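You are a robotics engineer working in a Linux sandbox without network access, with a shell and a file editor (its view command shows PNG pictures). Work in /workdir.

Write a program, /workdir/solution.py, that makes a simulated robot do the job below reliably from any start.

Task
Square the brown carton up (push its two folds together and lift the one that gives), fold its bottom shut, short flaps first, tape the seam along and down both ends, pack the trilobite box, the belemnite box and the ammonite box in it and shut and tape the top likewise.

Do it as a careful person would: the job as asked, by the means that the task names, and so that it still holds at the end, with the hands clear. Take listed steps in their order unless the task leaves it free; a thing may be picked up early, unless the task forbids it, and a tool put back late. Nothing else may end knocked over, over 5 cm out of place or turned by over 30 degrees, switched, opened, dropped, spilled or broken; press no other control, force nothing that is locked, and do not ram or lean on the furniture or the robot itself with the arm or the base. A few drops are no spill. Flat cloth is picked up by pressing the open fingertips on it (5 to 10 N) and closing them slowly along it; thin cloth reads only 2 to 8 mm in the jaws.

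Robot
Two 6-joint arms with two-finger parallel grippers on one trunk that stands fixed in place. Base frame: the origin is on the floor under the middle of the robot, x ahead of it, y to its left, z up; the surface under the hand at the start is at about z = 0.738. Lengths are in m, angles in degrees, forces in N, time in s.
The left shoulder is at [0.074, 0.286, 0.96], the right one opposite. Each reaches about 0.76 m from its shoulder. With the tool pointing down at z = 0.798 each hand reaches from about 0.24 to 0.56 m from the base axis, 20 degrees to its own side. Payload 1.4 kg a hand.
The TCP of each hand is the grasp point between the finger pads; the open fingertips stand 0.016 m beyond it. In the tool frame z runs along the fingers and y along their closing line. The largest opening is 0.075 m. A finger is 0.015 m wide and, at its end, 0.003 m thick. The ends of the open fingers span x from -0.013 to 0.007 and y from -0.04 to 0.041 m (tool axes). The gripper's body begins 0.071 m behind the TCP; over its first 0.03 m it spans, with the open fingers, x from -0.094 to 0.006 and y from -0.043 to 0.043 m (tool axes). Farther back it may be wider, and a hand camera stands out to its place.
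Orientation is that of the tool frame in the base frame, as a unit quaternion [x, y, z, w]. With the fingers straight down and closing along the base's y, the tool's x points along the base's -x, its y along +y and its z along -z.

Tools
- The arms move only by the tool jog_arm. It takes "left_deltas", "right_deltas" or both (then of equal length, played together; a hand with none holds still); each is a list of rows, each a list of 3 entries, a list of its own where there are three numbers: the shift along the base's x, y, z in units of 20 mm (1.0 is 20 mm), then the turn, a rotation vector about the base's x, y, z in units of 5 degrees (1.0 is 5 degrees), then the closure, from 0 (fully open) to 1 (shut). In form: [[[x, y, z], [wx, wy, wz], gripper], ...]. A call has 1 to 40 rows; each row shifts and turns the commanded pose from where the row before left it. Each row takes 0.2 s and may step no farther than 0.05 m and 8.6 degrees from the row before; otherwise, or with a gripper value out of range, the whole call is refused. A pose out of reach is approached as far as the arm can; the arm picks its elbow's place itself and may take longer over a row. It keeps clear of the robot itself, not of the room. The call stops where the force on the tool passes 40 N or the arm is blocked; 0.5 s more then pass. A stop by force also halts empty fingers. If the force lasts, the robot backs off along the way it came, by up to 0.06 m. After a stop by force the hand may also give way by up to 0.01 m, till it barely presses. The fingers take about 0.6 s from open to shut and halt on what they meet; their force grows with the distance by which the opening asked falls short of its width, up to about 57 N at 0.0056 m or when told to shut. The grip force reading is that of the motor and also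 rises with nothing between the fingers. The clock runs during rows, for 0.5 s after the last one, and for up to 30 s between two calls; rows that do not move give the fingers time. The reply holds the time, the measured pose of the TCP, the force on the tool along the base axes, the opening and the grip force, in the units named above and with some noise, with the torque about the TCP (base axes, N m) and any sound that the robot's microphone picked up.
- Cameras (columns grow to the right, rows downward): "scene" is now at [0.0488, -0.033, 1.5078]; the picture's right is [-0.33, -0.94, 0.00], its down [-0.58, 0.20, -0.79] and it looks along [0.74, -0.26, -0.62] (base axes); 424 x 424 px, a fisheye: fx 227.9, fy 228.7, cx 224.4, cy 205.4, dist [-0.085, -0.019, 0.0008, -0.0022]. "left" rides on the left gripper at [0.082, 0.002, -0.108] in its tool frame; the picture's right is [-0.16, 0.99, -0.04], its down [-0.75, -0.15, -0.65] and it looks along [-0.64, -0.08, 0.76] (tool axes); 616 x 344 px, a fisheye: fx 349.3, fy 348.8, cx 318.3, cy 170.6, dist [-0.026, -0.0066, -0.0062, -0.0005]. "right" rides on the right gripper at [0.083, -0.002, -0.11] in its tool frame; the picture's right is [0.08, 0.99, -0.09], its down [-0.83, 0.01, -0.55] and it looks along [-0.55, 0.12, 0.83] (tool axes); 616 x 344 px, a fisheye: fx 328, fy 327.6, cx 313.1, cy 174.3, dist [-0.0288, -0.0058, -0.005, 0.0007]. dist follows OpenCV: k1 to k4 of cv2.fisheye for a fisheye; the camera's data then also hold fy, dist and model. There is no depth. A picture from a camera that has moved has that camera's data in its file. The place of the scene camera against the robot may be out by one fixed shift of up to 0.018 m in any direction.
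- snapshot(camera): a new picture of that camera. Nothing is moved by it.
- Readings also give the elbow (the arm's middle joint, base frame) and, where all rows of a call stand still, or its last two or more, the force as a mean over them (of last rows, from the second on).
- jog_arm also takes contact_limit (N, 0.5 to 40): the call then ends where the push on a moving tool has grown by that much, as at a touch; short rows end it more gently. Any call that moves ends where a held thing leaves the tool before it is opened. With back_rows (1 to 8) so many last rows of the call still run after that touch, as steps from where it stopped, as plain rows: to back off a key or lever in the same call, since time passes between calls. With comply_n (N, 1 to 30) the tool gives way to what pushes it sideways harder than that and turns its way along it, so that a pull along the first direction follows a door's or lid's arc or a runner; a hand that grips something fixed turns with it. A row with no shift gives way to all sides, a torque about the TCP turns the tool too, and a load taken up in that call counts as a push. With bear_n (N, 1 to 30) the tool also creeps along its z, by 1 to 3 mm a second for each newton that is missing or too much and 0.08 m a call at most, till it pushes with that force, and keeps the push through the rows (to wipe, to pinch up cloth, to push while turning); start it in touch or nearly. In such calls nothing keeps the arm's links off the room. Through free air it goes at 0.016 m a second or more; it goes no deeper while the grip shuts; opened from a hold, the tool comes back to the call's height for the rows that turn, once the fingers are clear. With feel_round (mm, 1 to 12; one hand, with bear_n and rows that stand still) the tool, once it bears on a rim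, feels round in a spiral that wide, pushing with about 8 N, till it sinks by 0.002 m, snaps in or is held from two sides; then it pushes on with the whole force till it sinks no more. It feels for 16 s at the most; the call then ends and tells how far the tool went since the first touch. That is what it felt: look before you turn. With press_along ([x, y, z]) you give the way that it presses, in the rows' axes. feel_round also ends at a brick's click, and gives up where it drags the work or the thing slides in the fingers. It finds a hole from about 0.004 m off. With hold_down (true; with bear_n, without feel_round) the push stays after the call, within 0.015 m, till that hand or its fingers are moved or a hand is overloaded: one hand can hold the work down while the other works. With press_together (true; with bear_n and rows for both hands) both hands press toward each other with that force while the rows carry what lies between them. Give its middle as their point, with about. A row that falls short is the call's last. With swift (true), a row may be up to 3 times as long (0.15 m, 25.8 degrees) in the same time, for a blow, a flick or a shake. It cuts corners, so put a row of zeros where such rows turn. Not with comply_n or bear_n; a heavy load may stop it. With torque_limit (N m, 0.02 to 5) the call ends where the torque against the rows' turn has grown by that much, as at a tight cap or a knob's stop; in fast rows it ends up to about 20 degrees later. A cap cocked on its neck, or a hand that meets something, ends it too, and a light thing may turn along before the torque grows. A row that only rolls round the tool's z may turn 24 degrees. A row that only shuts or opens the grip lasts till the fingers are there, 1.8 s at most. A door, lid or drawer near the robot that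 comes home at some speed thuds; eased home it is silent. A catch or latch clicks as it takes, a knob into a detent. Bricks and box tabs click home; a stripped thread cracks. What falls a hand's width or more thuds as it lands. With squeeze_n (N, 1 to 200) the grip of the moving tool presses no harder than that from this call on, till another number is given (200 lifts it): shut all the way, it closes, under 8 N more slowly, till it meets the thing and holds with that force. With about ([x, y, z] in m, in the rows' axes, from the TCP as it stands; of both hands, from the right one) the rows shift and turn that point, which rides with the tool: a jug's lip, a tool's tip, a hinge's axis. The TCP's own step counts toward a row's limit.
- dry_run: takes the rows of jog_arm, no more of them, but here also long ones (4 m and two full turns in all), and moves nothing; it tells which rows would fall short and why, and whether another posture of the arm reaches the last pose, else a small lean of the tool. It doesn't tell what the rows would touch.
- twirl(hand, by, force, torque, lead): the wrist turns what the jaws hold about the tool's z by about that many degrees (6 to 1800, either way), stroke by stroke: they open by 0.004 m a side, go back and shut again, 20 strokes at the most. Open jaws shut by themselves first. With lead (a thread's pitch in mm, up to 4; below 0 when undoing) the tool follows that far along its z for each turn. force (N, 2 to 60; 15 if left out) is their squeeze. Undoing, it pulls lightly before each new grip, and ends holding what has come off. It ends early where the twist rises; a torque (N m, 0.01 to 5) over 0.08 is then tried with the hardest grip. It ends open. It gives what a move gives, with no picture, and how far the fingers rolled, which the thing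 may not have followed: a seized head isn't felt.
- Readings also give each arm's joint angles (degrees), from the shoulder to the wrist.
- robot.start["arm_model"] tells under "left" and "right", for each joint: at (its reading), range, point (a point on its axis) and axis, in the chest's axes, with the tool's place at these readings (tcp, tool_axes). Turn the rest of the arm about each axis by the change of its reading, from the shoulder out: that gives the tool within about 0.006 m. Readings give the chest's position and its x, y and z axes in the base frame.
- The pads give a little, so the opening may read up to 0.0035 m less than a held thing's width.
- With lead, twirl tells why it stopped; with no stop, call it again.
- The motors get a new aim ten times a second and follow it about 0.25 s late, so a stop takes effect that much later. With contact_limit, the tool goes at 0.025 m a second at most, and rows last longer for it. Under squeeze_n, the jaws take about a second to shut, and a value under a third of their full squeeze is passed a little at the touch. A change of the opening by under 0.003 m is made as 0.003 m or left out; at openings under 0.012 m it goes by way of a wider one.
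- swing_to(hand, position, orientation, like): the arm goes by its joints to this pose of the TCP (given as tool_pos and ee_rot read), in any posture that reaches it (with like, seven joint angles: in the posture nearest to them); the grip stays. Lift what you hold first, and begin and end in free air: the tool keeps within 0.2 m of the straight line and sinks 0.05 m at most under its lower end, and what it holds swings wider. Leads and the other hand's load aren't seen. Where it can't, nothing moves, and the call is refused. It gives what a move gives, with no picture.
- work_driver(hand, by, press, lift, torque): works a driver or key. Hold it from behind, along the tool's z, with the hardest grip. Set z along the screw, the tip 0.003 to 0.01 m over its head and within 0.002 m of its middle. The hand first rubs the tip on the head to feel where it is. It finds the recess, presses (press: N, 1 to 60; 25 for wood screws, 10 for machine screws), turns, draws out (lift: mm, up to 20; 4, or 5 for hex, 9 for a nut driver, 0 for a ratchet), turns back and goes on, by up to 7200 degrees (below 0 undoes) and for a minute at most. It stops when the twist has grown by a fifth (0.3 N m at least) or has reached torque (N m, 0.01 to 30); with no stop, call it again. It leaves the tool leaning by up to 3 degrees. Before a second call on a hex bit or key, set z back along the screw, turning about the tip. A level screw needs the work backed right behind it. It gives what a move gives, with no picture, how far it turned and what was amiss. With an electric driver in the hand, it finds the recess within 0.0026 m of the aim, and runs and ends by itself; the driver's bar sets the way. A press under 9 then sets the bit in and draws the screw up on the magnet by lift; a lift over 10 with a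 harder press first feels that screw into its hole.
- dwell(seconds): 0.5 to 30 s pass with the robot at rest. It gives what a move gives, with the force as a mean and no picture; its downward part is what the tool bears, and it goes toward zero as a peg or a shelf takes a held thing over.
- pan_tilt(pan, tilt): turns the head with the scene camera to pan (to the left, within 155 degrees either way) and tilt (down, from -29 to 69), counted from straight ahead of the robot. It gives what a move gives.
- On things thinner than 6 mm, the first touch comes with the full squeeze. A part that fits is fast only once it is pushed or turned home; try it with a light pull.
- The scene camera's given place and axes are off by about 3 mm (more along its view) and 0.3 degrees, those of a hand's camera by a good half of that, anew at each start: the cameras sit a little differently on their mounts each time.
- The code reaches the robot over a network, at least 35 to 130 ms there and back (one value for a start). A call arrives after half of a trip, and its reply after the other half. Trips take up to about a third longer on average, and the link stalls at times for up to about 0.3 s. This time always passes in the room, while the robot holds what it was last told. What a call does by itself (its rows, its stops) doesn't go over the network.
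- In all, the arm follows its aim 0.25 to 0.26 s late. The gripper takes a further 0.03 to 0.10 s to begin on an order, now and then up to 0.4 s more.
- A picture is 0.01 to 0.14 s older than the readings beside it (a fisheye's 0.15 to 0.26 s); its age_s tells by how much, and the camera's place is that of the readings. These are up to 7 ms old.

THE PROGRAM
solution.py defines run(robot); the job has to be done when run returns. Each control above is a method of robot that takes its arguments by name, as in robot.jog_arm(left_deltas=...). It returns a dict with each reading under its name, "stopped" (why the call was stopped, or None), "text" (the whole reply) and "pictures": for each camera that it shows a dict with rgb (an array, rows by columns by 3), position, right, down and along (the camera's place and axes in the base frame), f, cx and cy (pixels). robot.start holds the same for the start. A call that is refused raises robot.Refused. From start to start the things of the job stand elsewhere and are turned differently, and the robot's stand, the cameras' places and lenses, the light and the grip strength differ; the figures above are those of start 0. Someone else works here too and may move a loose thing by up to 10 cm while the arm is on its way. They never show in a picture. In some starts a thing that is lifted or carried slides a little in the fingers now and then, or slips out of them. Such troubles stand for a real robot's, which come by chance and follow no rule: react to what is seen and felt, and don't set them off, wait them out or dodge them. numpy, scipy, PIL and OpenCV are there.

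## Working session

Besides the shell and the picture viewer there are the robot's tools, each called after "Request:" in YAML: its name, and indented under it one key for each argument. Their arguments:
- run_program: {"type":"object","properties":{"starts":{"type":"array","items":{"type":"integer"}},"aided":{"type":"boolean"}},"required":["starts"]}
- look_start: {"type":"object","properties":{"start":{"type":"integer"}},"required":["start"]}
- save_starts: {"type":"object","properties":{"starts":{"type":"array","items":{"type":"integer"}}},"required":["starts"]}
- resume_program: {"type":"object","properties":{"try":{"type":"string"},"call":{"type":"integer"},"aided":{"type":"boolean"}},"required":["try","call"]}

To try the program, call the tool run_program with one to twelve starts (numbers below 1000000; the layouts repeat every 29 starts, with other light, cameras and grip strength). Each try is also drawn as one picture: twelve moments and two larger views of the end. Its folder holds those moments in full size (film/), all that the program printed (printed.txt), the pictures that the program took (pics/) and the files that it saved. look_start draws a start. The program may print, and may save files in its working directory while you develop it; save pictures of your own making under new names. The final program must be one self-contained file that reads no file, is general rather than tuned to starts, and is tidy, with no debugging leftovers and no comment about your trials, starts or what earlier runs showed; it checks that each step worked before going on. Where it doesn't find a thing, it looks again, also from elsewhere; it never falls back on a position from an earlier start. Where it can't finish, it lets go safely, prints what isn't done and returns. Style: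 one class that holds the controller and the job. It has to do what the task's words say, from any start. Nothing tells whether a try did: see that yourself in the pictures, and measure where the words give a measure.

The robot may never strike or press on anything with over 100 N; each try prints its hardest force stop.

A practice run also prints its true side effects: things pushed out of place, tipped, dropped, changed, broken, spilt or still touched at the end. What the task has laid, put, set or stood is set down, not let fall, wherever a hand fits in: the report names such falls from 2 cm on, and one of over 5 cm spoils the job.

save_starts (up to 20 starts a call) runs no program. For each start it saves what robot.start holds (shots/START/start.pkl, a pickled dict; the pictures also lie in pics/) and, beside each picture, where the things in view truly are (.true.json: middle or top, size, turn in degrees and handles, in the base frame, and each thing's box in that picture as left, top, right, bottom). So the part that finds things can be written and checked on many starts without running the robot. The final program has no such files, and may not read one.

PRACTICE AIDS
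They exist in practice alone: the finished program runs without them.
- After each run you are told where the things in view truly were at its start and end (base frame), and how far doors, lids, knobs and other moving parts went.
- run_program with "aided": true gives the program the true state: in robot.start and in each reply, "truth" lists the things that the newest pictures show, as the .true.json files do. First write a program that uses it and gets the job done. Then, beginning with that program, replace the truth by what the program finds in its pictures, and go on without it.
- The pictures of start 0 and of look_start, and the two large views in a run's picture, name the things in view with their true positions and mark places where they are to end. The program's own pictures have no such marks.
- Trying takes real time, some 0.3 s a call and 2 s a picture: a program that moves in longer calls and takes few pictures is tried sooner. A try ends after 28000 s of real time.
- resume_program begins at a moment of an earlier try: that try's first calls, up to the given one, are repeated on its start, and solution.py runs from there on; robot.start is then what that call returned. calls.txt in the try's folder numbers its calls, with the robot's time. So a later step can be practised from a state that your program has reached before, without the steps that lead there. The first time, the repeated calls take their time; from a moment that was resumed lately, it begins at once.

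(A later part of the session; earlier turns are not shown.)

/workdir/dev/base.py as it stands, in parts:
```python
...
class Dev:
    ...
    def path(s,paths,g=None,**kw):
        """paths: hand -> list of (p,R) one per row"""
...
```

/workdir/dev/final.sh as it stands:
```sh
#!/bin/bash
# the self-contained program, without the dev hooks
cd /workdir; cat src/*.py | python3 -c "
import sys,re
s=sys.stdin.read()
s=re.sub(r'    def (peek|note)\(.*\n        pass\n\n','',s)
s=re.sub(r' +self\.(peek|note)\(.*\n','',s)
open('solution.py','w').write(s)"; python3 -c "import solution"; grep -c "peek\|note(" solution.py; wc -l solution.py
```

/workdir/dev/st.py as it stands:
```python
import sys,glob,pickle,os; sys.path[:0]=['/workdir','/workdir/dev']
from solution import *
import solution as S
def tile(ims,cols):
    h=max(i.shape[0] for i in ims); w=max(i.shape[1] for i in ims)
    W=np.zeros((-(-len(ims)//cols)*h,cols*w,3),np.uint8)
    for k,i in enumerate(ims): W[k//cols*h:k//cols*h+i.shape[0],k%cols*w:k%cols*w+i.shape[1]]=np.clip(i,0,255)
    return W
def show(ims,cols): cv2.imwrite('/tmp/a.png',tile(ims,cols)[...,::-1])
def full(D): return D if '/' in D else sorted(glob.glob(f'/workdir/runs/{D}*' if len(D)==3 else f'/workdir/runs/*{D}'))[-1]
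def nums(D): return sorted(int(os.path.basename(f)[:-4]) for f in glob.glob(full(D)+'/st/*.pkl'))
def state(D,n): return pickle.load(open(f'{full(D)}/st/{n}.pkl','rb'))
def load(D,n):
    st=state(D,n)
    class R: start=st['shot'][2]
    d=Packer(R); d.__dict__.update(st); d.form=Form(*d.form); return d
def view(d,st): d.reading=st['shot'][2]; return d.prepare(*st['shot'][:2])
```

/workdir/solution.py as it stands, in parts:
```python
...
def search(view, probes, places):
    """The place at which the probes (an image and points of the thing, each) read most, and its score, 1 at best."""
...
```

```bash
cd /workdir; python3 dev/wrap.py; dev/final.sh; rm -rf /tmp/src_147; cp -r src /tmp/src_147; awk 'length>130{print FILENAME": "FNR}' solution.py; python3 - <<'E'
import ast,re
s=open('/workdir/solution.py').read(); t=ast.parse(s)
names=set()
for n in ast.walk(t):
    if isinstance(n,(ast.FunctionDef,ast.ClassDef)): names.add(n.name)
    if isinstance(n,(ast.Import,ast.ImportFrom)): names|={(a.asname or a.name) for a in n.names}
for n in t.body:
    if isinstance(n,ast.Assign): names|={x.id for x in ast.walk(n) if isinstance(x,ast.Name) and isinstance(x.ctx,ast.Store)}
print('unused',[n for n in names if len(re.findall(r'\b'+n+r'\b',s))<2])
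for f in ast.walk(t):
    if isinstance(f,ast.FunctionDef):
        st={x.id for x in ast.walk(f) if isinstance(x,ast.Name) and isinstance(x.ctx,ast.Store)}|{a.arg for a in f.args.args}
        ld={x.id for x in ast.walk(f) if isinstance(x,ast.Name) and isinstance(x.ctx,ast.Load)}
        if st-ld-{'_','self'}: print(f.name,st-ld-{'_','self'})
print([l.strip()[:90] for l in s.splitlines() if re.search(r'\bopen\(|pickle|truth|print\(|imwrite|TODO|trial',l)])
E
sed -n 1,22p solution.py
```

```text
0
2348 solution.py
unused ['__init__']
home_in {'score'}
['print(f"Stopped: {troubles[0]}. Not done: {\', \'.join(name for name, _ in steps)}.")']
"""Square a flat carton up, fold and tape its bottom, pack three specimen boxes in it, and fold and tape its top.

The arms are soft and their readings are off, so they are first calibrated from their cameras' views of the flat carton.
From then on a model of the joints turns a wanted pose and push into a commanded pose, and the scene camera follows the
carton by its outline. A place is (x, y, z, heading) in the base frame; a shape is a list of boxes (centre, axes, half size).
Each seam gets two strips of tape that run up an end wall and overlap in the middle; the carton is turned between them.
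"""
from collections import namedtuple
from contextlib import suppress
from functools import partial
from itertools import product

import cv2
import numpy as np
from scipy.optimize import least_squares

# The arms: lengths in m, angles in degrees, torques in N m.
SIDE = {"left": -1.0, "right": 1.0}
MATE = {"left": "right", "right": "left"}
UPPER_ARM, FOREARM, WRIST = 0.264, np.array([0.245, 0.0, 0.06]), 0.074
HAND = np.array([0.044, 0.0, 0.1663])
JOINT_LOW = np.array([-120, -40, 28, -85, 8, -116.0])
```

Request:
run_program:
  starts: [500119,500120,500121,500122,500123,500124,500125,500126,500127,500128,500129,500130]

```text
start 500119: the program ran to its end; ended at 1020 s after 564 calls; force stops 0; side effects: none; picture: runs/147_start500119/film.png
truly, at the start (base frame, m): brown carton middle [0.478, -0.094, 0.733], turned -100.0 degrees; trilobite box middle [0.365, 0.268, 0.758], turned -177.0 degrees; brown carton inside top [0.439, -0.087, 0.805], turned -100.0 degrees; belemnite box middle [0.361, 0.184, 0.758], turned -160.0 degrees; ammonite box middle [0.376, 0.111, 0.758], turned 24.0 degrees; loan board middle [0.369, 0.174, 0.737], turned -174.0 degrees; brown carton front bottom flap middle [0.398, -0.08, 0.733], turned to 0.0 degrees (shut 90.0, open 0.0); brown carton back bottom flap middle [0.374, -0.218, 0.742], turned to 0.0 degrees (shut 90.0, open 0.0); brown carton left bottom flap middle [0.407, -0.051, 0.739], turned to 0.0 degrees (shut 90.0, open 0.0); brown carton back wall middle [0.454, -0.232, 0.742], turned to 178.0 degrees (shut 90.0, open 0.0); brown carton left wall middle [0.483, -0.064, 0.739], turned to 2.0 degrees (shut 90.0, open 0.0); brown carton left top flap middle [0.559, -0.077, 0.739], turned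 to 0.0 degrees (shut 90.0, open 0.0); brown carton front top flap middle [0.558, -0.108, 0.733], turned to 0.0 degrees (shut 90.0, open 0.0); brown carton back top flap middle [0.534, -0.246, 0.742], turned to 0.0 degrees (shut 90.0, open 0.0); red tape gun middle [0.422, -0.466, 0.76], turned -24.0 degrees
truly, at the end (base frame, m): brown carton middle [0.528, -0.182, 0.779], turned -82.0 degrees; brown carton inside top [0.457, -0.191, 0.739], turned -82.0 degrees; ammonite box middle [0.48, -0.196, 0.754], turned -171.0 degrees; red tape gun middle [0.421, -0.468, 0.76], turned -24.0 degrees; brown carton right top flap middle [0.465, -0.259, 0.82], turned to 90.0 degrees (shut 90.0, open 0.0); brown carton right wall middle [0.471, -0.295, 0.779], turned to 87.9 degrees (shut 90.0, open 0.0); brown carton back top flap middle [0.422, -0.201, 0.824], turned to 90.3 degrees (shut 90.0, open 0.0); brown carton back wall middle [0.387, -0.206, 0.779], turned to 92.1 degrees (shut 90.0, open 0.0); brown carton right bottom flap middle [0.465, -0.259, 0.737], turned to 89.7 degrees (shut 90.0, open 0.0); brown carton front top flap middle [0.493, -0.187, 0.824], turned to 90.3 degrees (shut 90.0, open 0.0); loan board middle [0.369, 0.174, 0.737], turned -174.0 degrees; brown carton back bottom flap middle [0.422, -0.201, 0.733], turned to 90.0 degrees (shut 90.0, open 0.0); brown carton left top flap middle [0.45, -0.128, 0.82], turned to 90.0 degrees (shut 90.0, open 0.0)
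truly, parts that move: brown carton front bottom flap turns from 90 (shut) to 0 (open) degrees: 0 at the start, 0 to 90.4 on the way, 90 at the end; brown carton back bottom flap turns from 90 (shut) to 0 (open) degrees: 0 at the start, -4.1 to 90.4 on the way, 90 at the end; brown carton left bottom flap turns from 90 (shut) to 0 (open) degrees: 0 at the start, 0 to 110 on the way, 89.7 at the end; brown carton back wall turns from 90 (shut) to 0 (open) degrees: 178 at the start, 45 to 178 on the way, 92.1 at the end; brown carton left wall turns from 90 (shut) to 0 (open) degrees: 2 at the start, 2 to 135 on the way, 87.9 at the end; brown carton left top flap turns from 90 (shut) to 0 (open) degrees: 0 at the start, 0 to 110.9 on the way, 90 at the end; brown carton front top flap turns from 90 (shut) to 0 (open) degrees: 0 at the start, -2.1 to 90.4 on the way, 90.3 at the end; brown carton back top flap turns from 90 (shut) to 0 (open) degrees: 0 at the start, -6.4 to 90.4 on the way, 90.3 at the end

start 500120: the program ran to its end; ended at 1437 s after 756 calls; force stops 0; side effects: none; picture: runs/147_start500120/film.png
truly, at the start (base frame, m): brown carton middle [0.465, -0.236, 0.74], turned -115.0 degrees; trilobite box middle [0.422, -0.025, 0.763], turned 166.0 degrees; brown carton inside top [0.429, -0.219, 0.812], turned -115.0 degrees; belemnite box middle [0.59, -0.066, 0.763], turned -103.0 degrees; ammonite box middle [0.508, -0.037, 0.763], turned -103.0 degrees; brown carton back bottom flap middle [0.333, -0.329, 0.749], turned to 0.0 degrees (shut 90.0, open 0.0); brown carton right bottom flap middle [0.324, -0.358, 0.743], turned to -0.0 degrees (shut 90.0, open 0.0); brown carton front bottom flap middle [0.391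, -0.202, 0.74], turned to 0.0 degrees (shut 90.0, open 0.0); brown carton left bottom flap middle [0.407, -0.176, 0.747], turned to 0.0 degrees (shut 90.0, open 0.0); brown carton back wall middle [0.407, -0.363, 0.749], turned to 178.0 degrees (shut 90.0, open 0.0); brown carton left wall middle [0.478, -0.208, 0.747], turned to 2.0 degrees (shut 90.0, open 0.0); brown carton back top flap middle [0.481, -0.397, 0.749], turned to 0.0 degrees (shut 90.0, open 0.0); brown carton front top flap middle [0.539, -0.269, 0.74], turned to 0.0 degrees (shut 90.0, open 0.0); brown carton left top flap middle [0.548, -0.24, 0.747], turned to 0.0 degrees (shut 90.0, open 0.0); loan board middle [0.501, -0.047, 0.745], turned 75.0 degrees
truly, at the end (base frame, m): brown carton middle [0.53, -0.23, 0.786], turned -82.0 degrees; ammonite box middle [0.477, -0.236, 0.759], turned -172.0 degrees; brown carton right top flap middle [0.467, -0.309, 0.828], turned to 90.0 degrees (shut 90.0, open 0.0); brown carton back top flap middle [0.424, -0.251, 0.831], turned to 90.3 degrees (shut 90.0, open 0.0); brown carton back wall middle [0.388, -0.256, 0.786], turned to 92.6 degrees (shut 90.0, open 0.0); brown carton right wall middle [0.473, -0.344, 0.786], turned to 87.4 degrees (shut 90.0, open 0.0); brown carton front top flap middle [0.494, -0.235, 0.831], turned to 90.3 degrees (shut 90.0, open 0.0); brown carton left top flap middle [0.451, -0.177, 0.828], turned to 90.0 degrees (shut 90.0, open 0.0); red tape gun middle [0.45, -0.676, 0.768], turned -6.0 degrees; brown carton left wall middle [0.445, -0.142, 0.786], turned to 87.4 degrees (shut 90.0, open 0.0)
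truly, parts that move: brown carton back bottom flap turns from 90 (shut) to 0 (open) degrees: 0 at the start, -12.1 to 90.4 on the way, 90 at the end; brown carton right bottom flap turns from 90 (shut) to 0 (open) degrees: -0 at the start, -0 to 118.3 on the way, 89.7 at the end; brown carton front bottom flap turns from 90 (shut) to 0 (open) degrees: 0 at the start, -1.4 to 90.4 on the way, 90 at the end; brown carton left bottom flap turns from 90 (shut) to 0 (open) degrees: 0 at the start, 0 to 109.4 on the way, 89.7 at the end; brown carton back wall turns from 90 (shut) to 0 (open) degrees: 178 at the start, 45 to 178 on the way, 92.6 at the end; brown carton left wall turns from 90 (shut) to 0 (open) degrees: 2 at the start, 2 to 135 on the way, 87.4 at the end; brown carton back top flap turns from 90 (shut) to 0 (open) degrees: 0 at the start, -9 to 90.4 on the way, 90.3 at the end; brown carton front top flap turns from 90 (shut) to 0 (open) degrees: 0 at the start, -2.4 to 90.4 on the way, 90.3 at the end

start 500121: the program ran to its end; ended at 1072 s after 585 calls; force stops 0; side effects: none; picture: runs/147_start500121/film.png
truly, at the start (base frame, m): brown carton middle [0.285, -0.112, 0.735], turned -88.0 degrees; trilobite box middle [0.354, 0.083, 0.76], turned 94.0 degrees; brown carton inside top [0.245, -0.113, 0.807], turned -88.0 degrees; belemnite box middle [0.424, 0.095, 0.76], turned 78.0 degrees; ammonite box middle [0.285, 0.062, 0.76], turned -94.0 degrees; brown carton left wall middle [0.284, -0.082, 0.741], turned to 2.0 degrees (shut 90.0, open 0.0); brown carton left top flap middle [0.361, -0.079, 0.741], turned to 0.0 degrees (shut 90.0, open 0.0); brown carton front top flap middle [0.366, -0.109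, 0.735], turned to 0.0 degrees (shut 90.0, open 0.0); loan board middle [0.348, 0.08, 0.739], turned 97.0 degrees; brown carton left bottom flap middle [0.206, -0.085, 0.741], turned to 0.0 degrees (shut 90.0, open 0.0); brown carton front bottom flap middle [0.204, -0.115, 0.735], turned to 0.0 degrees (shut 90.0, open 0.0); brown carton back wall middle [0.29, -0.252, 0.744], turned to 178.0 degrees (shut 90.0, open 0.0); brown carton back top flap middle [0.372, -0.248, 0.744], turned to 0.0 degrees (shut 90.0, open 0.0); brown carton back bottom flap middle [0.209, -0.255, 0.744], turned to 0.0 degrees (shut 90.0, open 0.0); carton leaflet middle [0.61, -0.11, 0.866], turned -83.0 degrees; red tape gun middle [0.377, -0.512, 0.762], turned -8.0 degrees
truly, at the end (base frame, m): brown carton middle [0.462, -0.192, 0.781], turned -84.0 degrees; belemnite box middle [0.416, -0.271, 0.759], turned 6.0 degrees; ammonite box middle [0.415, -0.205, 0.755], turned 7.0 degrees; brown carton right top flap middle [0.397, -0.27, 0.822], turned to 90.0 degrees (shut 90.0, open 0.0); red tape gun middle [0.388, -0.513, 0.762], turned -8.0 degrees; brown carton right wall middle [0.403, -0.305, 0.781], turned to 87.2 degrees (shut 90.0, open 0.0); brown carton back top flap middle [0.356, -0.211, 0.826], turned to 90.3 degrees (shut 90.0, open 0.0); brown carton back wall middle [0.32, -0.215, 0.781], turned to 92.8 degrees (shut 90.0, open 0.0); brown carton front top flap middle [0.427, -0.196, 0.826], turned to 90.3 degrees (shut 90.0, open 0.0); brown carton left top flap middle [0.386, -0.138, 0.822], turned to 90.0 degrees (shut 90.0, open 0.0); brown carton left wall middle [0.38, -0.102, 0.781], turned to 87.2 degrees (shut 90.0, open 0.0)
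truly, parts that move: brown carton left wall turns from 90 (shut) to 0 (open) degrees: 2 at the start, 2 to 135 on the way, 87.2 at the end; brown carton left top flap turns from 90 (shut) to 0 (open) degrees: 0 at the start, 0 to 108.1 on the way, 90 at the end; brown carton front top flap turns from 90 (shut) to 0 (open) degrees: 0 at the start, -4 to 90.4 on the way, 90.3 at the end; brown carton left bottom flap turns from 90 (shut) to 0 (open) degrees: 0 at the start, 0 to 112.6 on the way, 89.7 at the end; brown carton front bottom flap turns from 90 (shut) to 0 (open) degrees: 0 at the start, -0.4 to 90.4 on the way, 90 at the end; brown carton back wall turns from 90 (shut) to 0 (open) degrees: 178 at the start, 45 to 178 on the way, 92.8 at the end; brown carton back top flap turns from 90 (shut) to 0 (open) degrees: 0 at the start, -6.5 to 90.4 on the way, 90.3 at the end; brown carton back bottom flap turns from 90 (shut) to 0 (open) degrees: 0 at the start, -4.6 to 90.4 on the way, 90 at the end

start 500122: the program ran to its end; ended at 1276 s after 666 calls; force stops 0; side effects: none; picture: runs/147_start500122/film.png
truly, at the start (base frame, m): brown carton middle [0.4, -0.171, 0.749], turned -100.0 degrees; trilobite box middle [0.297, 0.035, 0.773], turned 91.0 degrees; brown carton inside top [0.361, -0.163, 0.821], turned -100.0 degrees; belemnite box middle [0.461, 0.043, 0.773], turned -99.0 degrees; ammonite box middle [0.377, 0.035, 0.773], turned 169.0 degrees; brown carton front bottom flap middle [0.32, -0.156, 0.749], turned to 0.0 degrees (shut 90.0, open 0.0); brown carton left bottom flap middle [0.329, -0.127, 0.755], turned to 0.0 degrees (shut 90.0, open 0.0); brown carton back bottom flap middle [0.295,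 -0.294, 0.758], turned to 0.0 degrees (shut 90.0, open 0.0); brown carton left wall middle [0.405, -0.141, 0.755], turned to 2.0 degrees (shut 90.0, open 0.0); brown carton back wall middle [0.375, -0.308, 0.758], turned to 178.0 degrees (shut 90.0, open 0.0); brown carton front top flap middle [0.48, -0.185, 0.749], turned to 0.0 degrees (shut 90.0, open 0.0); brown carton left top flap middle [0.481, -0.155, 0.755], turned to 0.0 degrees (shut 90.0, open 0.0); brown carton back top flap middle [0.455, -0.323, 0.758], turned to 0.0 degrees (shut 90.0, open 0.0); loan board middle [0.377, 0.035, 0.753], turned 90.0 degrees; carton leaflet middle [0.721, -0.25, 0.88], turned -82.0 degrees; red tape gun middle [0.407, -0.552, 0.776], turned -6.0 degrees
truly, at the end (base frame, m): brown carton middle [0.527, -0.196, 0.795], turned -80.0 degrees; belemnite box middle [0.49, -0.272, 0.773], turned 13.0 degrees; ammonite box middle [0.477, -0.212, 0.775], turned 7.0 degrees; red tape gun middle [0.404, -0.555, 0.776], turned -5.0 degrees; brown carton right top flap middle [0.467, -0.276, 0.837], turned to 90.0 degrees (shut 90.0, open 0.0); brown carton back top flap middle [0.422, -0.219, 0.84], turned to 90.3 degrees (shut 90.0, open 0.0); brown carton right wall middle [0.474, -0.311, 0.795], turned to 87.7 degrees (shut 90.0, open 0.0); brown carton back wall middle [0.387, -0.225, 0.795], turned to 92.3 degrees (shut 90.0, open 0.0); brown carton front top flap middle [0.492, -0.202, 0.84], turned to 90.3 degrees (shut 90.0, open 0.0); brown carton back bottom flap middle [0.422, -0.219, 0.749], turned to 90.0 degrees (shut 90.0, open 0.0); brown carton left top flap middle [0.447, -0.145, 0.837], turned to 90.0 degrees (shut 90.0, open 0.0); brown carton left wall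 middle [0.44, -0.11, 0.795], turned to 87.7 degrees (shut 90.0, open 0.0)
truly, parts that move: brown carton front bottom flap turns from 90 (shut) to 0 (open) degrees: 0 at the start, -0.2 to 90.4 on the way, 90 at the end; brown carton left bottom flap turns from 90 (shut) to 0 (open) degrees: 0 at the start, 0 to 107.4 on the way, 89.7 at the end; brown carton back bottom flap turns from 90 (shut) to 0 (open) degrees: 0 at the start, -6.8 to 90.4 on the way, 90 at the end; brown carton left wall turns from 90 (shut) to 0 (open) degrees: 2 at the start, 2 to 135 on the way, 87.7 at the end; brown carton back wall turns from 90 (shut) to 0 (open) degrees: 178 at the start, 45 to 178 on the way, 92.3 at the end; brown carton front top flap turns from 90 (shut) to 0 (open) degrees: 0 at the start, -2.5 to 90.4 on the way, 90.3 at the end; brown carton left top flap turns from 90 (shut) to 0 (open) degrees: 0 at the start, 0 to 111.1 on the way, 90 at the end; brown carton back top flap turns from 90 (shut) to 0 (open) degrees: 0 at the start, -0.4 to 90.4 on the way, 90.3 at the end

start 500123: the program ran to its end; ended at 1014 s after 546 calls; force stops 0; side effects: none; picture: runs/147_start500123/film.png
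truly, at the start (base frame, m): brown carton middle [0.45, 0.003, 0.751], turned 0.0 degrees; trilobite box middle [0.471, 0.222, 0.775], turned -5.0 degrees; brown carton inside top [0.451, -0.036, 0.823], turned 0.0 degrees; belemnite box middle [0.387, 0.216, 0.775], turned 88.0 degrees; ammonite box middle [0.561, 0.201, 0.775], turned 104.0 degrees; brown carton left bottom flap middle [0.421, -0.074, 0.758], turned to 0.0 degrees (shut 90.0, open 0.0); brown carton left wall middle [0.42, 0.003, 0.758], turned to 2.0 degrees (shut 90.0, open 0.0); brown carton front bottom flap middle [0.451, -0.078, 0.751], turned to 0.0 degrees (shut 90.0, open 0.0); brown carton left top flap middle [0.42, 0.081, 0.758], turned to 0.0 degrees (shut 90.0, open 0.0); brown carton front top flap middle [0.45, 0.085, 0.751], turned to 0.0 degrees (shut 90.0, open 0.0); brown carton back bottom flap middle [0.591, -0.077, 0.76], turned to 0.0 degrees (shut 90.0, open 0.0); brown carton back wall middle [0.59, 0.004, 0.76], turned to 178.0 degrees (shut 90.0, open 0.0); loan board middle [0.473, 0.211, 0.755], turned -88.0 degrees; brown carton back top flap middle [0.59, 0.086, 0.76], turned to 0.0 degrees (shut 90.0, open 0.0)
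truly, at the end (base frame, m): brown carton middle [0.542, -0.186, 0.797], turned -81.0 degrees; ammonite box middle [0.492, -0.2, 0.771], turned 10.0 degrees; red tape gun middle [0.471, -0.429, 0.779], turned -12.0 degrees; brown carton right top flap middle [0.481, -0.266, 0.839], turned to 90.0 degrees (shut 90.0, open 0.0); brown carton back top flap middle [0.437, -0.209, 0.843], turned to 90.3 degrees (shut 90.0, open 0.0); brown carton right wall middle [0.488, -0.301, 0.797], turned to 87.4 degrees (shut 90.0, open 0.0); brown carton back wall middle [0.402, -0.215, 0.797], turned to 92.6 degrees (shut 90.0, open 0.0); brown carton front top flap middle [0.507, -0.192, 0.843], turned to 90.3 degrees (shut 90.0, open 0.0); loan board middle [0.473, 0.211, 0.756], turned -88.0 degrees; brown carton left top flap middle [0.463, -0.135, 0.839], turned to 90.0 degrees (shut 90.0, open 0.0)
truly, parts that move: brown carton left bottom flap turns from 90 (shut) to 0 (open) degrees: 0 at the start, 0 to 110.6 on the way, 89.7 at the end; brown carton left wall turns from 90 (shut) to 0 (open) degrees: 2 at the start, 2 to 135 on the way, 87.4 at the end; brown carton front bottom flap turns from 90 (shut) to 0 (open) degrees: 0 at the start, -0.1 to 90.4 on the way, 90 at the end; brown carton left top flap turns from 90 (shut) to 0 (open) degrees: 0 at the start, 0 to 108.6 on the way, 90 at the end; brown carton front top flap turns from 90 (shut) to 0 (open) degrees: 0 at the start, -1.2 to 90.4 on the way, 90.3 at the end; brown carton back bottom flap turns from 90 (shut) to 0 (open) degrees: 0 at the start, -4.5 to 90.4 on the way, 90 at the end; brown carton back wall turns from 90 (shut) to 0 (open) degrees: 178 at the start, 45 to 178 on the way, 92.6 at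 the end; brown carton back top flap turns from 90 (shut) to 0 (open) degrees: 0 at the start, -0.3 to 90.4 on the way, 90.3 at the end

start 500124: the program ran to its end; ended at 1026 s after 546 calls; force stops 0; side effects: none; picture: runs/147_start500124/film.png
truly, at the start (base frame, m): brown carton middle [0.356, -0.187, 0.747], turned -85.0 degrees; trilobite box middle [0.32, 0.047, 0.772], turned 100.0 degrees; brown carton inside top [0.316, -0.19, 0.819], turned -85.0 degrees; belemnite box middle [0.244, 0.003, 0.772], turned -57.0 degrees; ammonite box middle [0.406, 0.095, 0.772], turned -65.0 degrees; loan board middle [0.32, 0.047, 0.751], turned 120.0 degrees; brown carton left bottom flap middle [0.276, -0.164, 0.754], turned to 0.0 degrees (shut 90.0, open 0.0); brown carton front bottom flap middle [0.275, -0.194, 0.747], turned to 0.0 degrees (shut 90.0, open 0.0); brown carton left wall middle [0.353, -0.157, 0.754], turned to 2.0 degrees (shut 90.0, open 0.0); brown carton left top flap middle [0.43, -0.15, 0.754], turned to 0.0 degrees (shut 90.0, open 0.0); brown carton back bottom flap middle [0.287, -0.333, 0.756], turned to 0.0 degrees (shut 90.0, open 0.0); brown carton front top flap middle [0.437, -0.18, 0.747], turned to 0.0 degrees (shut 90.0, open 0.0); brown carton back wall middle [0.368, -0.326, 0.756], turned to 178.0 degrees (shut 90.0, open 0.0); brown carton back top flap middle [0.449, -0.319, 0.756], turned to 0.0 degrees (shut 90.0, open 0.0); carton leaflet middle [0.671, -0.286, 0.878], turned -82.0 degrees; red tape gun middle [0.333, -0.55, 0.774], turned 15.0 degrees
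truly, at the end (base frame, m): brown carton middle [0.497, -0.206, 0.793], turned -85.0 degrees; ammonite box middle [0.452, -0.211, 0.767], turned -174.0 degrees; red tape gun middle [0.326, -0.548, 0.774], turned 14.0 degrees; brown carton right top flap middle [0.43, -0.282, 0.835], turned to 90.0 degrees (shut 90.0, open 0.0); brown carton right wall middle [0.435, -0.317, 0.793], turned to 87.5 degrees (shut 90.0, open 0.0); brown carton back top flap middle [0.39, -0.222, 0.838], turned to 90.3 degrees (shut 90.0, open 0.0); brown carton back wall middle [0.354, -0.225, 0.793], turned to 92.5 degrees (shut 90.0, open 0.0); brown carton front top flap middle [0.461, -0.209, 0.838], turned to 90.3 degrees (shut 90.0, open 0.0); brown carton back bottom flap middle [0.39, -0.222, 0.747], turned to 90.0 degrees (shut 90.0, open 0.0); brown carton left top flap middle [0.42, -0.15, 0.835], turned to 90.0 degrees (shut 90.0, open 0.0); brown carton left wall middle [0.416, -0.114, 0.793], turned to 87.5 degrees (shut 90.0, open 0.0)
truly, parts that move: brown carton left bottom flap turns from 90 (shut) to 0 (open) degrees: 0 at the start, -1.1 to 112.9 on the way, 89.7 at the end; brown carton front bottom flap turns from 90 (shut) to 0 (open) degrees: 0 at the start, 0 to 90.4 on the way, 90 at the end; brown carton left wall turns from 90 (shut) to 0 (open) degrees: 2 at the start, 2 to 135 on the way, 87.5 at the end; brown carton left top flap turns from 90 (shut) to 0 (open) degrees: 0 at the start, 0 to 110.1 on the way, 90 at the end; brown carton back bottom flap turns from 90 (shut) to 0 (open) degrees: 0 at the start, -13.8 to 90.4 on the way, 90 at the end; brown carton front top flap turns from 90 (shut) to 0 (open) degrees: 0 at the start, -3 to 90.4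 on the way, 90.3 at the end; brown carton back wall turns from 90 (shut) to 0 (open) degrees: 178 at the start, 45 to 178 on the way, 92.5 at the end; brown carton back top flap turns from 90 (shut) to 0 (open) degrees: 0 at the start, -10.8 to 90.4 on the way, 90.3 at the end

start 500125: the program ran to its end; ended at 1064 s after 579 calls; force stops 0; side effects: none; picture: runs/147_start500125/film.png
truly, at the start (base frame, m): brown carton middle [0.386, -0.104, 0.735], turned -110.0 degrees; trilobite box middle [0.505, 0.149, 0.76], turned 149.0 degrees; brown carton inside top [0.348, -0.091, 0.807], turned -110.0 degrees; belemnite box middle [0.593, 0.187, 0.76], turned -56.0 degrees; ammonite box middle [0.415, 0.118, 0.76], turned -57.0 degrees; brown carton back wall middle [0.339, -0.236, 0.744], turned to 178.0 degrees (shut 90.0, open 0.0); brown carton left wall middle [0.396, -0.076, 0.741], turned to 2.0 degrees (shut 90.0, open 0.0); brown carton back bottom flap middle [0.262, -0.209, 0.744], turned to 0.0 degrees (shut 90.0, open 0.0); brown carton front bottom flap middle [0.309, -0.077, 0.735], turned to 0.0 degrees (shut 90.0, open 0.0); brown carton left bottom flap middle [0.323, -0.05, 0.741], turned to 0.0 degrees (shut 90.0, open 0.0); brown carton back top flap middle [0.415, -0.264, 0.744], turned to 0.0 degrees (shut 90.0, open 0.0); brown carton front top flap middle [0.462, -0.132, 0.735], turned to 0.0 degrees (shut 90.0, open 0.0); brown carton left top flap middle [0.469, -0.102, 0.741], turned to 0.0 degrees (shut 90.0, open 0.0); loan board middle [0.505, 0.149, 0.739], turned 108.0 degrees; red tape gun middle [0.456, -0.521, 0.762], turned 9.0 degrees; carton leaflet middle [0.769, -0.259, 0.866], turned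 -82.0 degrees
truly, at the end (base frame, m): brown carton middle [0.525, -0.187, 0.781], turned -83.0 degrees; ammonite box middle [0.474, -0.197, 0.756], turned 7.0 degrees; brown carton right top flap middle [0.462, -0.263, 0.822], turned to 90.0 degrees (shut 90.0, open 0.0); red tape gun middle [0.459, -0.522, 0.762], turned 10.0 degrees; brown carton right wall middle [0.466, -0.298, 0.781], turned to 88.6 degrees (shut 90.0, open 0.0); brown carton back top flap middle [0.419, -0.203, 0.826], turned to 90.3 degrees (shut 90.0, open 0.0); brown carton back wall middle [0.383, -0.207, 0.781], turned to 91.4 degrees (shut 90.0, open 0.0); brown carton front top flap middle [0.49, -0.191, 0.826], turned to 90.3 degrees (shut 90.0, open 0.0); brown carton back bottom flap middle [0.419, -0.203, 0.735], turned to 90.0 degrees (shut 90.0, open 0.0); brown carton left top flap middle [0.447, -0.131, 0.822], turned to 90.0 degrees (shut 90.0, open 0.0)
truly, parts that move: brown carton back wall turns from 90 (shut) to 0 (open) degrees: 178 at the start, 45 to 178 on the way, 91.4 at the end; brown carton left wall turns from 90 (shut) to 0 (open) degrees: 2 at the start, 2 to 135 on the way, 88.6 at the end; brown carton back bottom flap turns from 90 (shut) to 0 (open) degrees: 0 at the start, -5.8 to 90.4 on the way, 90 at the end; brown carton front bottom flap turns from 90 (shut) to 0 (open) degrees: 0 at the start, -0.3 to 90.4 on the way, 90 at the end; brown carton left bottom flap turns from 90 (shut) to 0 (open) degrees: 0 at the start, 0 to 109.5 on the way, 89.7 at the end; brown carton back top flap turns from 90 (shut) to 0 (open) degrees: 0 at the start, -7.7 to 90.4 on the way, 90.3 at the end; brown carton front top flap turns from 90 (shut) to 0 (open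) degrees: 0 at the start, -4.5 to 90.4 on the way, 90.3 at the end; brown carton left top flap turns from 90 (shut) to 0 (open) degrees: 0 at the start, 0 to 112 on the way, 90 at the end

start 500126: the program ran to its end; ended at 1043 s after 556 calls; force stops 0; side effects: none; picture: runs/147_start500126/film.png
truly, at the start (base frame, m): brown carton middle [0.41, -0.29, 0.751], turned -88.0 degrees; trilobite box middle [0.61, -0.058, 0.775], turned -110.0 degrees; brown carton inside top [0.371, -0.291, 0.823], turned -88.0 degrees; belemnite box middle [0.546, 0.08, 0.775], turned 1.0 degrees; ammonite box middle [0.577, 0.014, 0.775], turned -153.0 degrees; brown carton left bottom flap middle [0.332, -0.263, 0.757], turned to 0.0 degrees (shut 90.0, open 0.0); brown carton front bottom flap middle [0.329, -0.293, 0.751], turned to 0.0 degrees (shut 90.0, open 0.0); brown carton left wall middle [0.409, -0.26, 0.757], turned to 2.0 degrees (shut 90.0, open 0.0); brown carton back bottom flap middle [0.334, -0.433, 0.76], turned to 0.0 degrees (shut 90.0, open 0.0); brown carton left top flap middle [0.487, -0.257, 0.757], turned to 0.0 degrees (shut 90.0, open 0.0); brown carton back wall middle [0.415, -0.43, 0.76], turned to 178.0 degrees (shut 90.0, open 0.0); brown carton front top flap middle [0.492, -0.287, 0.751], turned to 0.0 degrees (shut 90.0, open 0.0); brown carton back top flap middle [0.496, -0.427, 0.76], turned to 0.0 degrees (shut 90.0, open 0.0)
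truly, at the end (base frame, m): brown carton middle [0.531, -0.188, 0.797], turned -83.0 degrees; brown carton inside top [0.46, -0.197, 0.757], turned -83.0 degrees; belemnite box middle [0.481, -0.262, 0.773], turned -175.0 degrees; ammonite box middle [0.467, -0.2, 0.77], turned 9.0 degrees; brown carton right top flap middle [0.467, -0.265, 0.838], turned to 90.0 degrees (shut 90.0, open 0.0); brown carton right wall middle [0.472, -0.301, 0.797], turned to 87.4 degrees (shut 90.0, open 0.0); brown carton back top flap middle [0.425, -0.207, 0.842], turned to 90.3 degrees (shut 90.0, open 0.0); brown carton back wall middle [0.389, -0.211, 0.797], turned to 92.6 degrees (shut 90.0, open 0.0); red tape gun middle [0.443, -0.616, 0.778], turned 4.0 degrees; brown carton right bottom flap middle [0.467, -0.265, 0.755], turned to 89.7 degrees (shut 90.0, open 0.0); brown carton front top flap middle [0.496, -0.192, 0.842], turned to 90.3 degrees (shut 90.0, open 0.0); brown carton back bottom flap middle [0.425, -0.207, 0.751], turned to 90.0 degrees (shut 90.0, open 0.0); brown carton left top flap middle [0.454, -0.134, 0.838], turned to 90.0 degrees (shut 90.0, open 0.0); brown carton left wall middle [0.448, -0.098, 0.797], turned to 87.4 degrees (shut 90.0, open 0.0)
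truly, parts that move: brown carton left bottom flap turns from 90 (shut) to 0 (open) degrees: 0 at the start, 0 to 110.9 on the way, 89.7 at the end; brown carton front bottom flap turns from 90 (shut) to 0 (open) degrees: 0 at the start, -0.6 to 90.4 on the way, 90 at the end; brown carton left wall turns from 90 (shut) to 0 (open) degrees: 2 at the start, 2 to 135 on the way, 87.4 at the end; brown carton back bottom flap turns from 90 (shut) to 0 (open) degrees: 0 at the start, -10.5 to 90.4 on the way, 90 at the end; brown carton left top flap turns from 90 (shut) to 0 (open) degrees: 0 at the start, 0 to 109.5 on the way, 90 at the end; brown carton back wall turns from 90 (shut) to 0 (open) degrees: 178 at the start, 45 to 178 on the way, 92.6 at the end; brown carton front top flap turns from 90 (shut) to 0 (open) degrees: 0 at the start, -4.1 to 90.4 on the way, 90.3 at the end; brown carton back top flap turns from 90 (shut) to 0 (open) degrees: 0 at the start, -8.7 to 90.4 on the way, 90.3 at the end

start 500127: the program ran to its end; ended at 1029 s after 564 calls; force stops 0; side effects: none; picture: runs/147_start500127/film.png
truly, at the start (base frame, m): brown carton middle [0.497, -0.268, 0.749], turned -67.0 degrees; trilobite box middle [0.589, -0.002, 0.773], turned 7.0 degrees; brown carton inside top [0.461, -0.283, 0.821], turned -67.0 degrees; belemnite box middle [0.587, -0.079, 0.773], turned -4.0 degrees; ammonite box middle [0.586, 0.095, 0.773], turned 169.0 degrees; brown carton left bottom flap middle [0.414, -0.27, 0.756], turned to 0.0 degrees (shut 90.0, open 0.0); brown carton front bottom flap middle [0.423, -0.3, 0.749], turned to 0.0 degrees (shut 90.0, open 0.0); brown carton left wall middle [0.486, -0.24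, 0.756], turned to 2.0 degrees (shut 90.0, open 0.0); brown carton back bottom flap middle [0.477, -0.428, 0.758], turned to 0.0 degrees (shut 90.0, open 0.0); brown carton left top flap middle [0.557, -0.21, 0.756], turned to 0.0 degrees (shut 90.0, open 0.0); brown carton front top flap middle [0.572, -0.236, 0.749], turned to 0.0 degrees (shut 90.0, open 0.0); brown carton back wall middle [0.552, -0.396, 0.758], turned to 178.0 degrees (shut 90.0, open 0.0); brown carton back top flap middle [0.627, -0.365, 0.758], turned to 0.0 degrees (shut 90.0, open 0.0)
truly, at the end (base frame, m): brown carton middle [0.536, -0.223, 0.795], turned -79.0 degrees; ammonite box middle [0.478, -0.239, 0.768], turned 13.0 degrees; brown carton right top flap middle [0.478, -0.305, 0.837], turned to 90.0 degrees (shut 90.0, open 0.0); brown carton back top flap middle [0.431, -0.25, 0.841], turned to 90.3 degrees (shut 90.0, open 0.0); brown carton back wall middle [0.396, -0.257, 0.795], turned to 92.4 degrees (shut 90.0, open 0.0); brown carton right wall middle [0.486, -0.34, 0.795], turned to 87.6 degrees (shut 90.0, open 0.0); brown carton right bottom flap middle [0.478, -0.305, 0.753], turned to 89.7 degrees (shut 90.0, open 0.0); brown carton front top flap middle [0.501, -0.23, 0.841], turned to 90.3 degrees (shut 90.0, open 0.0); brown carton back bottom flap middle [0.431, -0.25, 0.749], turned to 90.0 degrees (shut 90.0, open 0.0); brown carton left top flap middle [0.454, -0.175, 0.837], turned to 90.0 degrees (shut 90.0, open 0.0); red tape gun middle [0.51, -0.642, 0.777], turned -9.0 degrees; brown carton left wall middle [0.446, -0.14, 0.795], turned to 87.6 degrees (shut 90.0, open 0.0)
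truly, parts that move: brown carton left bottom flap turns from 90 (shut) to 0 (open) degrees: 0 at the start, -1.4 to 112.1 on the way, 89.7 at the end; brown carton front bottom flap turns from 90 (shut) to 0 (open) degrees: 0 at the start, -1.4 to 90.4 on the way, 90 at the end; brown carton left wall turns from 90 (shut) to 0 (open) degrees: 2 at the start, 2 to 135 on the way, 87.6 at the end; brown carton back bottom flap turns from 90 (shut) to 0 (open) degrees: 0 at the start, -11.8 to 90.4 on the way, 90 at the end; brown carton left top flap turns from 90 (shut) to 0 (open) degrees: 0 at the start, 0 to 114.1 on the way, 90 at the end; brown carton front top flap turns from 90 (shut) to 0 (open) degrees: 0 at the start, -2 to 90.4 on the way, 90.3 at the end; brown carton back wall turns from 90 (shut) to 0 (open) degrees: 178 at the start, 45 to 178 on the way, 92.4 at the end; brown carton back top flap turns from 90 (shut) to 0 (open) degrees: 0 at the start, -0.5 to 90.4 on the way, 90.3 at the end

start 500128: the program ran to its end; ended at 1116 s after 598 calls; force stops 0; side effects: none; picture: runs/147_start500128/film.png
truly, at the start (base frame, m): brown carton middle [0.433, -0.101, 0.736], turned -107.0 degrees; trilobite box middle [0.517, 0.255, 0.761], turned -25.0 degrees; brown carton inside top [0.395, -0.089, 0.807], turned -107.0 degrees; belemnite box middle [0.493, 0.19, 0.761], turned 155.0 degrees; ammonite box middle [0.427, 0.114, 0.761], turned -37.0 degrees; brown carton left bottom flap middle [0.368, -0.05, 0.742], turned to 0.0 degrees (shut 90.0, open 0.0); brown carton front bottom flap middle [0.355, -0.077, 0.736], turned to 0.0 degrees (shut 90.0, open 0.0); brown carton back bottom flap middle [0.315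, -0.211, 0.745], turned to 0.0 degrees (shut 90.0, open 0.0); brown carton left wall middle [0.442, -0.072, 0.742], turned to 2.0 degrees (shut 90.0, open 0.0); brown carton right bottom flap middle [0.31, -0.241, 0.738], turned to -0.0 degrees (shut 90.0, open 0.0); brown carton back wall middle [0.393, -0.235, 0.745], turned to 178.0 degrees (shut 90.0, open 0.0); brown carton left top flap middle [0.516, -0.094, 0.742], turned to 0.0 degrees (shut 90.0, open 0.0); brown carton front top flap middle [0.511, -0.124, 0.736], turned to 0.0 degrees (shut 90.0, open 0.0); brown carton back top flap middle [0.471, -0.258, 0.745], turned to 0.0 degrees (shut 90.0, open 0.0); loan board middle [0.479, 0.193, 0.74], turned -29.0 degrees
truly, at the end (base frame, m): brown carton middle [0.527, -0.186, 0.781], turned -85.0 degrees; ammonite box middle [0.473, -0.193, 0.756], turned -175.0 degrees; red tape gun middle [0.393, -0.518, 0.763], turned 2.0 degrees; brown carton right top flap middle [0.46, -0.26, 0.823], turned to 90.0 degrees (shut 90.0, open 0.0); brown carton right wall middle [0.464, -0.295, 0.781], turned to 88.1 degrees (shut 90.0, open 0.0); brown carton back top flap middle [0.42, -0.199, 0.827], turned to 90.3 degrees (shut 90.0, open 0.0); brown carton back wall middle [0.385, -0.202, 0.781], turned to 91.9 degrees (shut 90.0, open 0.0); brown carton front top flap middle [0.492, -0.189, 0.827], turned to 90.3 degrees (shut 90.0, open 0.0); brown carton left top flap middle [0.451, -0.128, 0.823], turned to 90.0 degrees (shut 90.0, open 0.0); loan board middle [0.48, 0.193, 0.74], turned -29.0 degrees; brown carton front bottom flap middle [0.492, -0.189, 0.736], turned to 90.0 degrees (shut 90.0, open 0.0)
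truly, parts that move: brown carton left bottom flap turns from 90 (shut) to 0 (open) degrees: 0 at the start, 0 to 110.4 on the way, 89.7 at the end; brown carton front bottom flap turns from 90 (shut) to 0 (open) degrees: 0 at the start, 0 to 90.4 on the way, 90 at the end; brown carton back bottom flap turns from 90 (shut) to 0 (open) degrees: 0 at the start, -4.5 to 90.4 on the way, 90 at the end; brown carton left wall turns from 90 (shut) to 0 (open) degrees: 2 at the start, 2 to 135 on the way, 88.1 at the end; brown carton right bottom flap turns from 90 (shut) to 0 (open) degrees: -0 at the start, -0 to 114.2 on the way, 89.7 at the end; brown carton back wall turns from 90 (shut) to 0 (open) degrees: 178 at the start, 45 to 178 on the way, 91.9 at the end; brown carton left top flap turns from 90 (shut) to 0 (open) degrees: 0 at the start, 0 to 109.2 on the way, 90 at the end; brown carton front top flap turns from 90 (shut) to 0 (open) degrees: 0 at the start, -4.7 to 90.4 on the way, 90.3 at the end

start 500129: the program ran to its end; ended at 1039 s after 544 calls; force stops 0; side effects: none; picture: runs/147_start500129/film.png
truly, at the start (base frame, m): brown carton middle [0.377, -0.115, 0.732], turned -84.0 degrees; trilobite box middle [0.298, 0.067, 0.756], turned 34.0 degrees; brown carton inside top [0.338, -0.12, 0.803], turned -84.0 degrees; belemnite box middle [0.371, 0.117, 0.756], turned -65.0 degrees; ammonite box middle [0.439, 0.177, 0.756], turned 133.0 degrees; brown carton left bottom flap middle [0.297, -0.094, 0.738], turned to 0.0 degrees (shut 90.0, open 0.0); loan board middle [0.357, 0.12, 0.736], turned 123.0 degrees; brown carton front bottom flap middle [0.296, -0.124, 0.732], turned to 0.0 degrees (shut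 90.0, open 0.0); brown carton left wall middle [0.374, -0.085, 0.738], turned to 2.0 degrees (shut 90.0, open 0.0); brown carton back bottom flap middle [0.311, -0.263, 0.741], turned to 0.0 degrees (shut 90.0, open 0.0); brown carton left top flap middle [0.451, -0.077, 0.738], turned to 0.0 degrees (shut 90.0, open 0.0); brown carton back wall middle [0.392, -0.255, 0.741], turned to 178.0 degrees (shut 90.0, open 0.0); brown carton front top flap middle [0.458, -0.107, 0.732], turned to 0.0 degrees (shut 90.0, open 0.0); brown carton back top flap middle [0.473, -0.246, 0.741], turned to 0.0 degrees (shut 90.0, open 0.0); carton leaflet middle [0.707, -0.127, 0.863], turned -80.0 degrees
truly, at the end (base frame, m): brown carton middle [0.528, -0.183, 0.777], turned -83.0 degrees; ammonite box middle [0.472, -0.193, 0.752], turned 7.0 degrees; brown carton right top flap middle [0.464, -0.259, 0.819], turned to 90.0 degrees (shut 90.0, open 0.0); red tape gun middle [0.467, -0.501, 0.759], turned -17.0 degrees; brown carton right wall middle [0.469, -0.294, 0.777], turned to 88.3 degrees (shut 90.0, open 0.0); brown carton back top flap middle [0.421, -0.2, 0.823], turned to 90.3 degrees (shut 90.0, open 0.0); brown carton back wall middle [0.386, -0.204, 0.777], turned to 91.7 degrees (shut 90.0, open 0.0); brown carton front top flap middle [0.493, -0.187, 0.823], turned to 90.3 degrees (shut 90.0, open 0.0); brown carton left top flap middle [0.45, -0.128, 0.819], turned to 90.0 degrees (shut 90.0, open 0.0); loan board middle [0.357, 0.12, 0.736], turned 123.0 degrees
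truly, parts that move: brown carton left bottom flap turns from 90 (shut) to 0 (open) degrees: 0 at the start, 0 to 115.1 on the way, 89.7 at the end; brown carton front bottom flap turns from 90 (shut) to 0 (open) degrees: 0 at the start, 0 to 90.4 on the way, 90 at the end; brown carton left wall turns from 90 (shut) to 0 (open) degrees: 2 at the start, 2 to 135 on the way, 88.3 at the end; brown carton back bottom flap turns from 90 (shut) to 0 (open) degrees: 0 at the start, -5.2 to 90.4 on the way, 90 at the end; brown carton left top flap turns from 90 (shut) to 0 (open) degrees: 0 at the start, 0 to 111.5 on the way, 90 at the end; brown carton back wall turns from 90 (shut) to 0 (open) degrees: 178 at the start, 45 to 178 on the way, 91.7 at the end; brown carton front top flap turns from 90 (shut) to 0 (open) degrees: 0 at the start, -2.7 to 90.4 on the way, 90.3 at the end; brown carton back top flap turns from 90 (shut) to 0 (open) degrees: 0 at the start, -7 to 90.4 on the way, 90.3 at the end

start 500130: the program ran to its end; ended at 1116 s after 621 calls; force stops 0; side effects: none; picture: runs/147_start500130/film.png
truly, at the start (base frame, m): brown carton middle [0.38, -0.15, 0.74], turned -74.0 degrees; trilobite box middle [0.382, 0.031, 0.766], turned 11.0 degrees; brown carton inside top [0.342, -0.161, 0.811], turned -74.0 degrees; belemnite box middle [0.353, 0.096, 0.766], turned -2.0 degrees; ammonite box middle [0.329, 0.193, 0.766], turned 33.0 degrees; brown carton left bottom flap middle [0.297, -0.142, 0.746], turned to 0.0 degrees (shut 90.0, open 0.0); brown carton left wall middle [0.371, -0.121, 0.746], turned to 2.0 degrees (shut 90.0, open 0.0); loan board middle [0.357, 0.112, 0.744], turned -158.0 degrees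; brown carton front bottom flap middle [0.302, -0.172, 0.74], turned to 0.0 degrees (shut 90.0, open 0.0); brown carton left top flap middle [0.446, -0.099, 0.746], turned to 0.0 degrees (shut 90.0, open 0.0); brown carton front top flap middle [0.458, -0.127, 0.74], turned to 0.0 degrees (shut 90.0, open 0.0); brown carton back bottom flap middle [0.341, -0.307, 0.749], turned to 0.0 degrees (shut 90.0, open 0.0); brown carton back wall middle [0.419, -0.284, 0.749], turned to 178.0 degrees (shut 90.0, open 0.0); brown carton back top flap middle [0.497, -0.261, 0.749], turned to 0.0 degrees (shut 90.0, open 0.0); red tape gun middle [0.364, -0.517, 0.767], turned -9.0 degrees
truly, at the end (base frame, m): brown carton middle [0.531, -0.188, 0.785], turned -87.0 degrees; brown carton inside top [0.46, -0.192, 0.746], turned -87.0 degrees; ammonite box middle [0.487, -0.195, 0.761], turned 3.0 degrees; red tape gun middle [0.364, -0.519, 0.767], turned -9.0 degrees; brown carton right top flap middle [0.462, -0.261, 0.827], turned to 90.0 degrees (shut 90.0, open 0.0); brown carton right wall middle [0.465, -0.297, 0.785], turned to 87.2 degrees (shut 90.0, open 0.0); brown carton back top flap middle [0.424, -0.2, 0.831], turned to 90.3 degrees (shut 90.0, open 0.0); brown carton back wall middle [0.388, -0.202, 0.785], turned to 92.8 degrees (shut 90.0, open 0.0); brown carton right bottom flap middle [0.462, -0.261, 0.743], turned to 89.7 degrees (shut 90.0, open 0.0); brown carton front top flap middle [0.496, -0.19, 0.831], turned to 90.3 degrees (shut 90.0, open 0.0); brown carton back bottom flap middle [0.424, -0.2, 0.74], turned to 90.0 degrees (shut 90.0, open 0.0); loan board middle [0.357, 0.112, 0.744], turned -158.0 degrees
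truly, parts that move: brown carton left bottom flap turns from 90 (shut) to 0 (open) degrees: 0 at the start, 0 to 111.3 on the way, 89.7 at the end; brown carton left wall turns from 90 (shut) to 0 (open) degrees: 2 at the start, 2 to 135 on the way, 87.2 at the end; brown carton front bottom flap turns from 90 (shut) to 0 (open) degrees: 0 at the start, -0.5 to 90.4 on the way, 90 at the end; brown carton left top flap turns from 90 (shut) to 0 (open) degrees: 0 at the start, 0 to 115 on the way, 90 at the end; brown carton front top flap turns from 90 (shut) to 0 (open) degrees: 0 at the start, -3 to 90.4 on the way, 90.3 at the end; brown carton back bottom flap turns from 90 (shut) to 0 (open) degrees: 0 at the start, -4 to 90.4 on the way, 90 at the end; brown carton back wall turns from 90 (shut) to 0 (open) degrees: 178 at the start, 45 to 178 on the way, 92.8 at the end; brown carton back top flap turns from 90 (shut) to 0 (open) degrees: 0 at the start, -9.4 to 90.4 on the way, 90.3 at the end
```

```bash
cd /workdir; cp solution.py /tmp/final_147.py; ls runs/147_start500120 runs/147_start500120/film; ls runs/147_start500120/pics | tail -8; sed -n '1,4p' runs/147_start500120/calls.txt | cut -c1-200; for d in runs/147_*; do echo $d $(wc -c < $d/printed.txt) $(grep -ci "thud\|left the tool\|stop" $d/calls.txt); done; cat dev/ends.py; cat dev/closeups.py
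```

```text
runs/147_start500120:
calls.txt
film
film.png
pics
printed.txt
solution.py

runs/147_start500120/film:
00_0s.png
01_299s.png
02_608s.png
03_820s.png
04_972s.png
05_1133s.png
06_1165s.png
07_1251s.png
08_1302s.png
09_1315s.png
10_1362s.png
11_1437s.png
748_scene.json
748_scene.png
762_right.json
762_right.png
767_right.json
767_right.png
781_right.json
781_right.png
1 3.6 s jog_arm
2 4.6 s pan_tilt
3 4.7 s snapshot
4 11.2 s jog_arm
runs/147_start500119 0 0
runs/147_start500120 0 0
runs/147_start500121 0 0
runs/147_start500122 0 0
runs/147_start500123 0 0
runs/147_start500124 0 0
runs/147_start500125 0 0
runs/147_start500126 0 0
runs/147_start500127 0 0
runs/147_start500128 0 0
runs/147_start500129 0 0
runs/147_start500130 0 0
"""ends.py RUN: the last film frames"""
import sys,glob,cv2,numpy as np
I=[]
for D in sorted(glob.glob(f'/workdir/runs/{sys.argv[1]}_*')):
    im=cv2.imread(sorted(glob.glob(D+'/film/*.png'))[-1]); h,w=im.shape[:2]
    im=cv2.resize(im[int(.25*h):int(.85*h),int(.2*w):int(.8*w)],(400,300),interpolation=cv2.INTER_AREA)
    cv2.putText(im,D[-6:],(4,16),0,.5,(0,255,255),1); I.append(im)
while len(I)%4: I.append(0*I[0])
cv2.imwrite('/tmp/a.png',np.vstack([np.hstack(I[i:i+4]) for i in range(0,len(I),4)])); print(h,w)
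"""closeups: (run, call, name, hold) of every look in take_box"""
from st import *
import re
def cases(first=94):
    for D in sorted(glob.glob('/workdir/runs/*_start*')):
        if int(D[14:17])<first or not os.path.exists(D+'/log.txt') or not os.path.exists(D+'/st'): continue
        L=open(D+'/log.txt').read().splitlines(); name=None
        for i,l in enumerate(L):
            m=re.match(r'== \d+ packing the (\w+)',l)
            if m: name=m[1]
            m=re.match(r'  # (\d+) (left|right)',l)
            if m and name and 'travel<take_box' in L[i-1] and os.path.exists(f'{D}/st/{m[1]}.pkl'): yield D,int(m[1]),name
```

```bash
cd /workdir && cat > dev/strips.py <<'E'
"""strips.py RUN: the right hand's looks at the strips, and the last frame"""
import sys,glob,cv2,json,os,numpy as np
rows=[]
for D in sorted(glob.glob(f'/workdir/runs/{sys.argv[1]}_*')):
    I=[]
    for f in sorted(glob.glob(D+'/pics/*_right.json')):
        n=int(os.path.basename(f).split('_')[0]); j=json.load(open(f))
        if n>100 and j['along'][1]>0.65:
            im=cv2.resize(cv2.imread(f[:-4]+'png')[:250,110:510],(200,125),interpolation=cv2.INTER_AREA)
            cv2.putText(im,str(n),(2,12),0,.4,(0,255,255),1); I.append(im)
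    im=cv2.imread(sorted(glob.glob(D+'/film/*.png'))[-1]); h,w=im.shape[:2]
    im=cv2.resize(im[int(.28*h):int(.72*h),int(.28*w):int(.72*w)],(200,125),interpolation=cv2.INTER_AREA)
    cv2.putText(im,D[-6:],(2,12),0,.4,(0,255,255),1); rows.append([im]+I)
k=max(map(len,rows)); print([len(r)-1 for r in rows])
cv2.imwrite('/tmp/a.png',np.vstack([np.hstack(r+[0*r[0]]*(k-len(r))) for r in rows]))
E
python3 dev/strips.py 147
```

```text
[5, 6, 7, 8, 4, 6, 5, 6, 4, 5, 5, 7]
```

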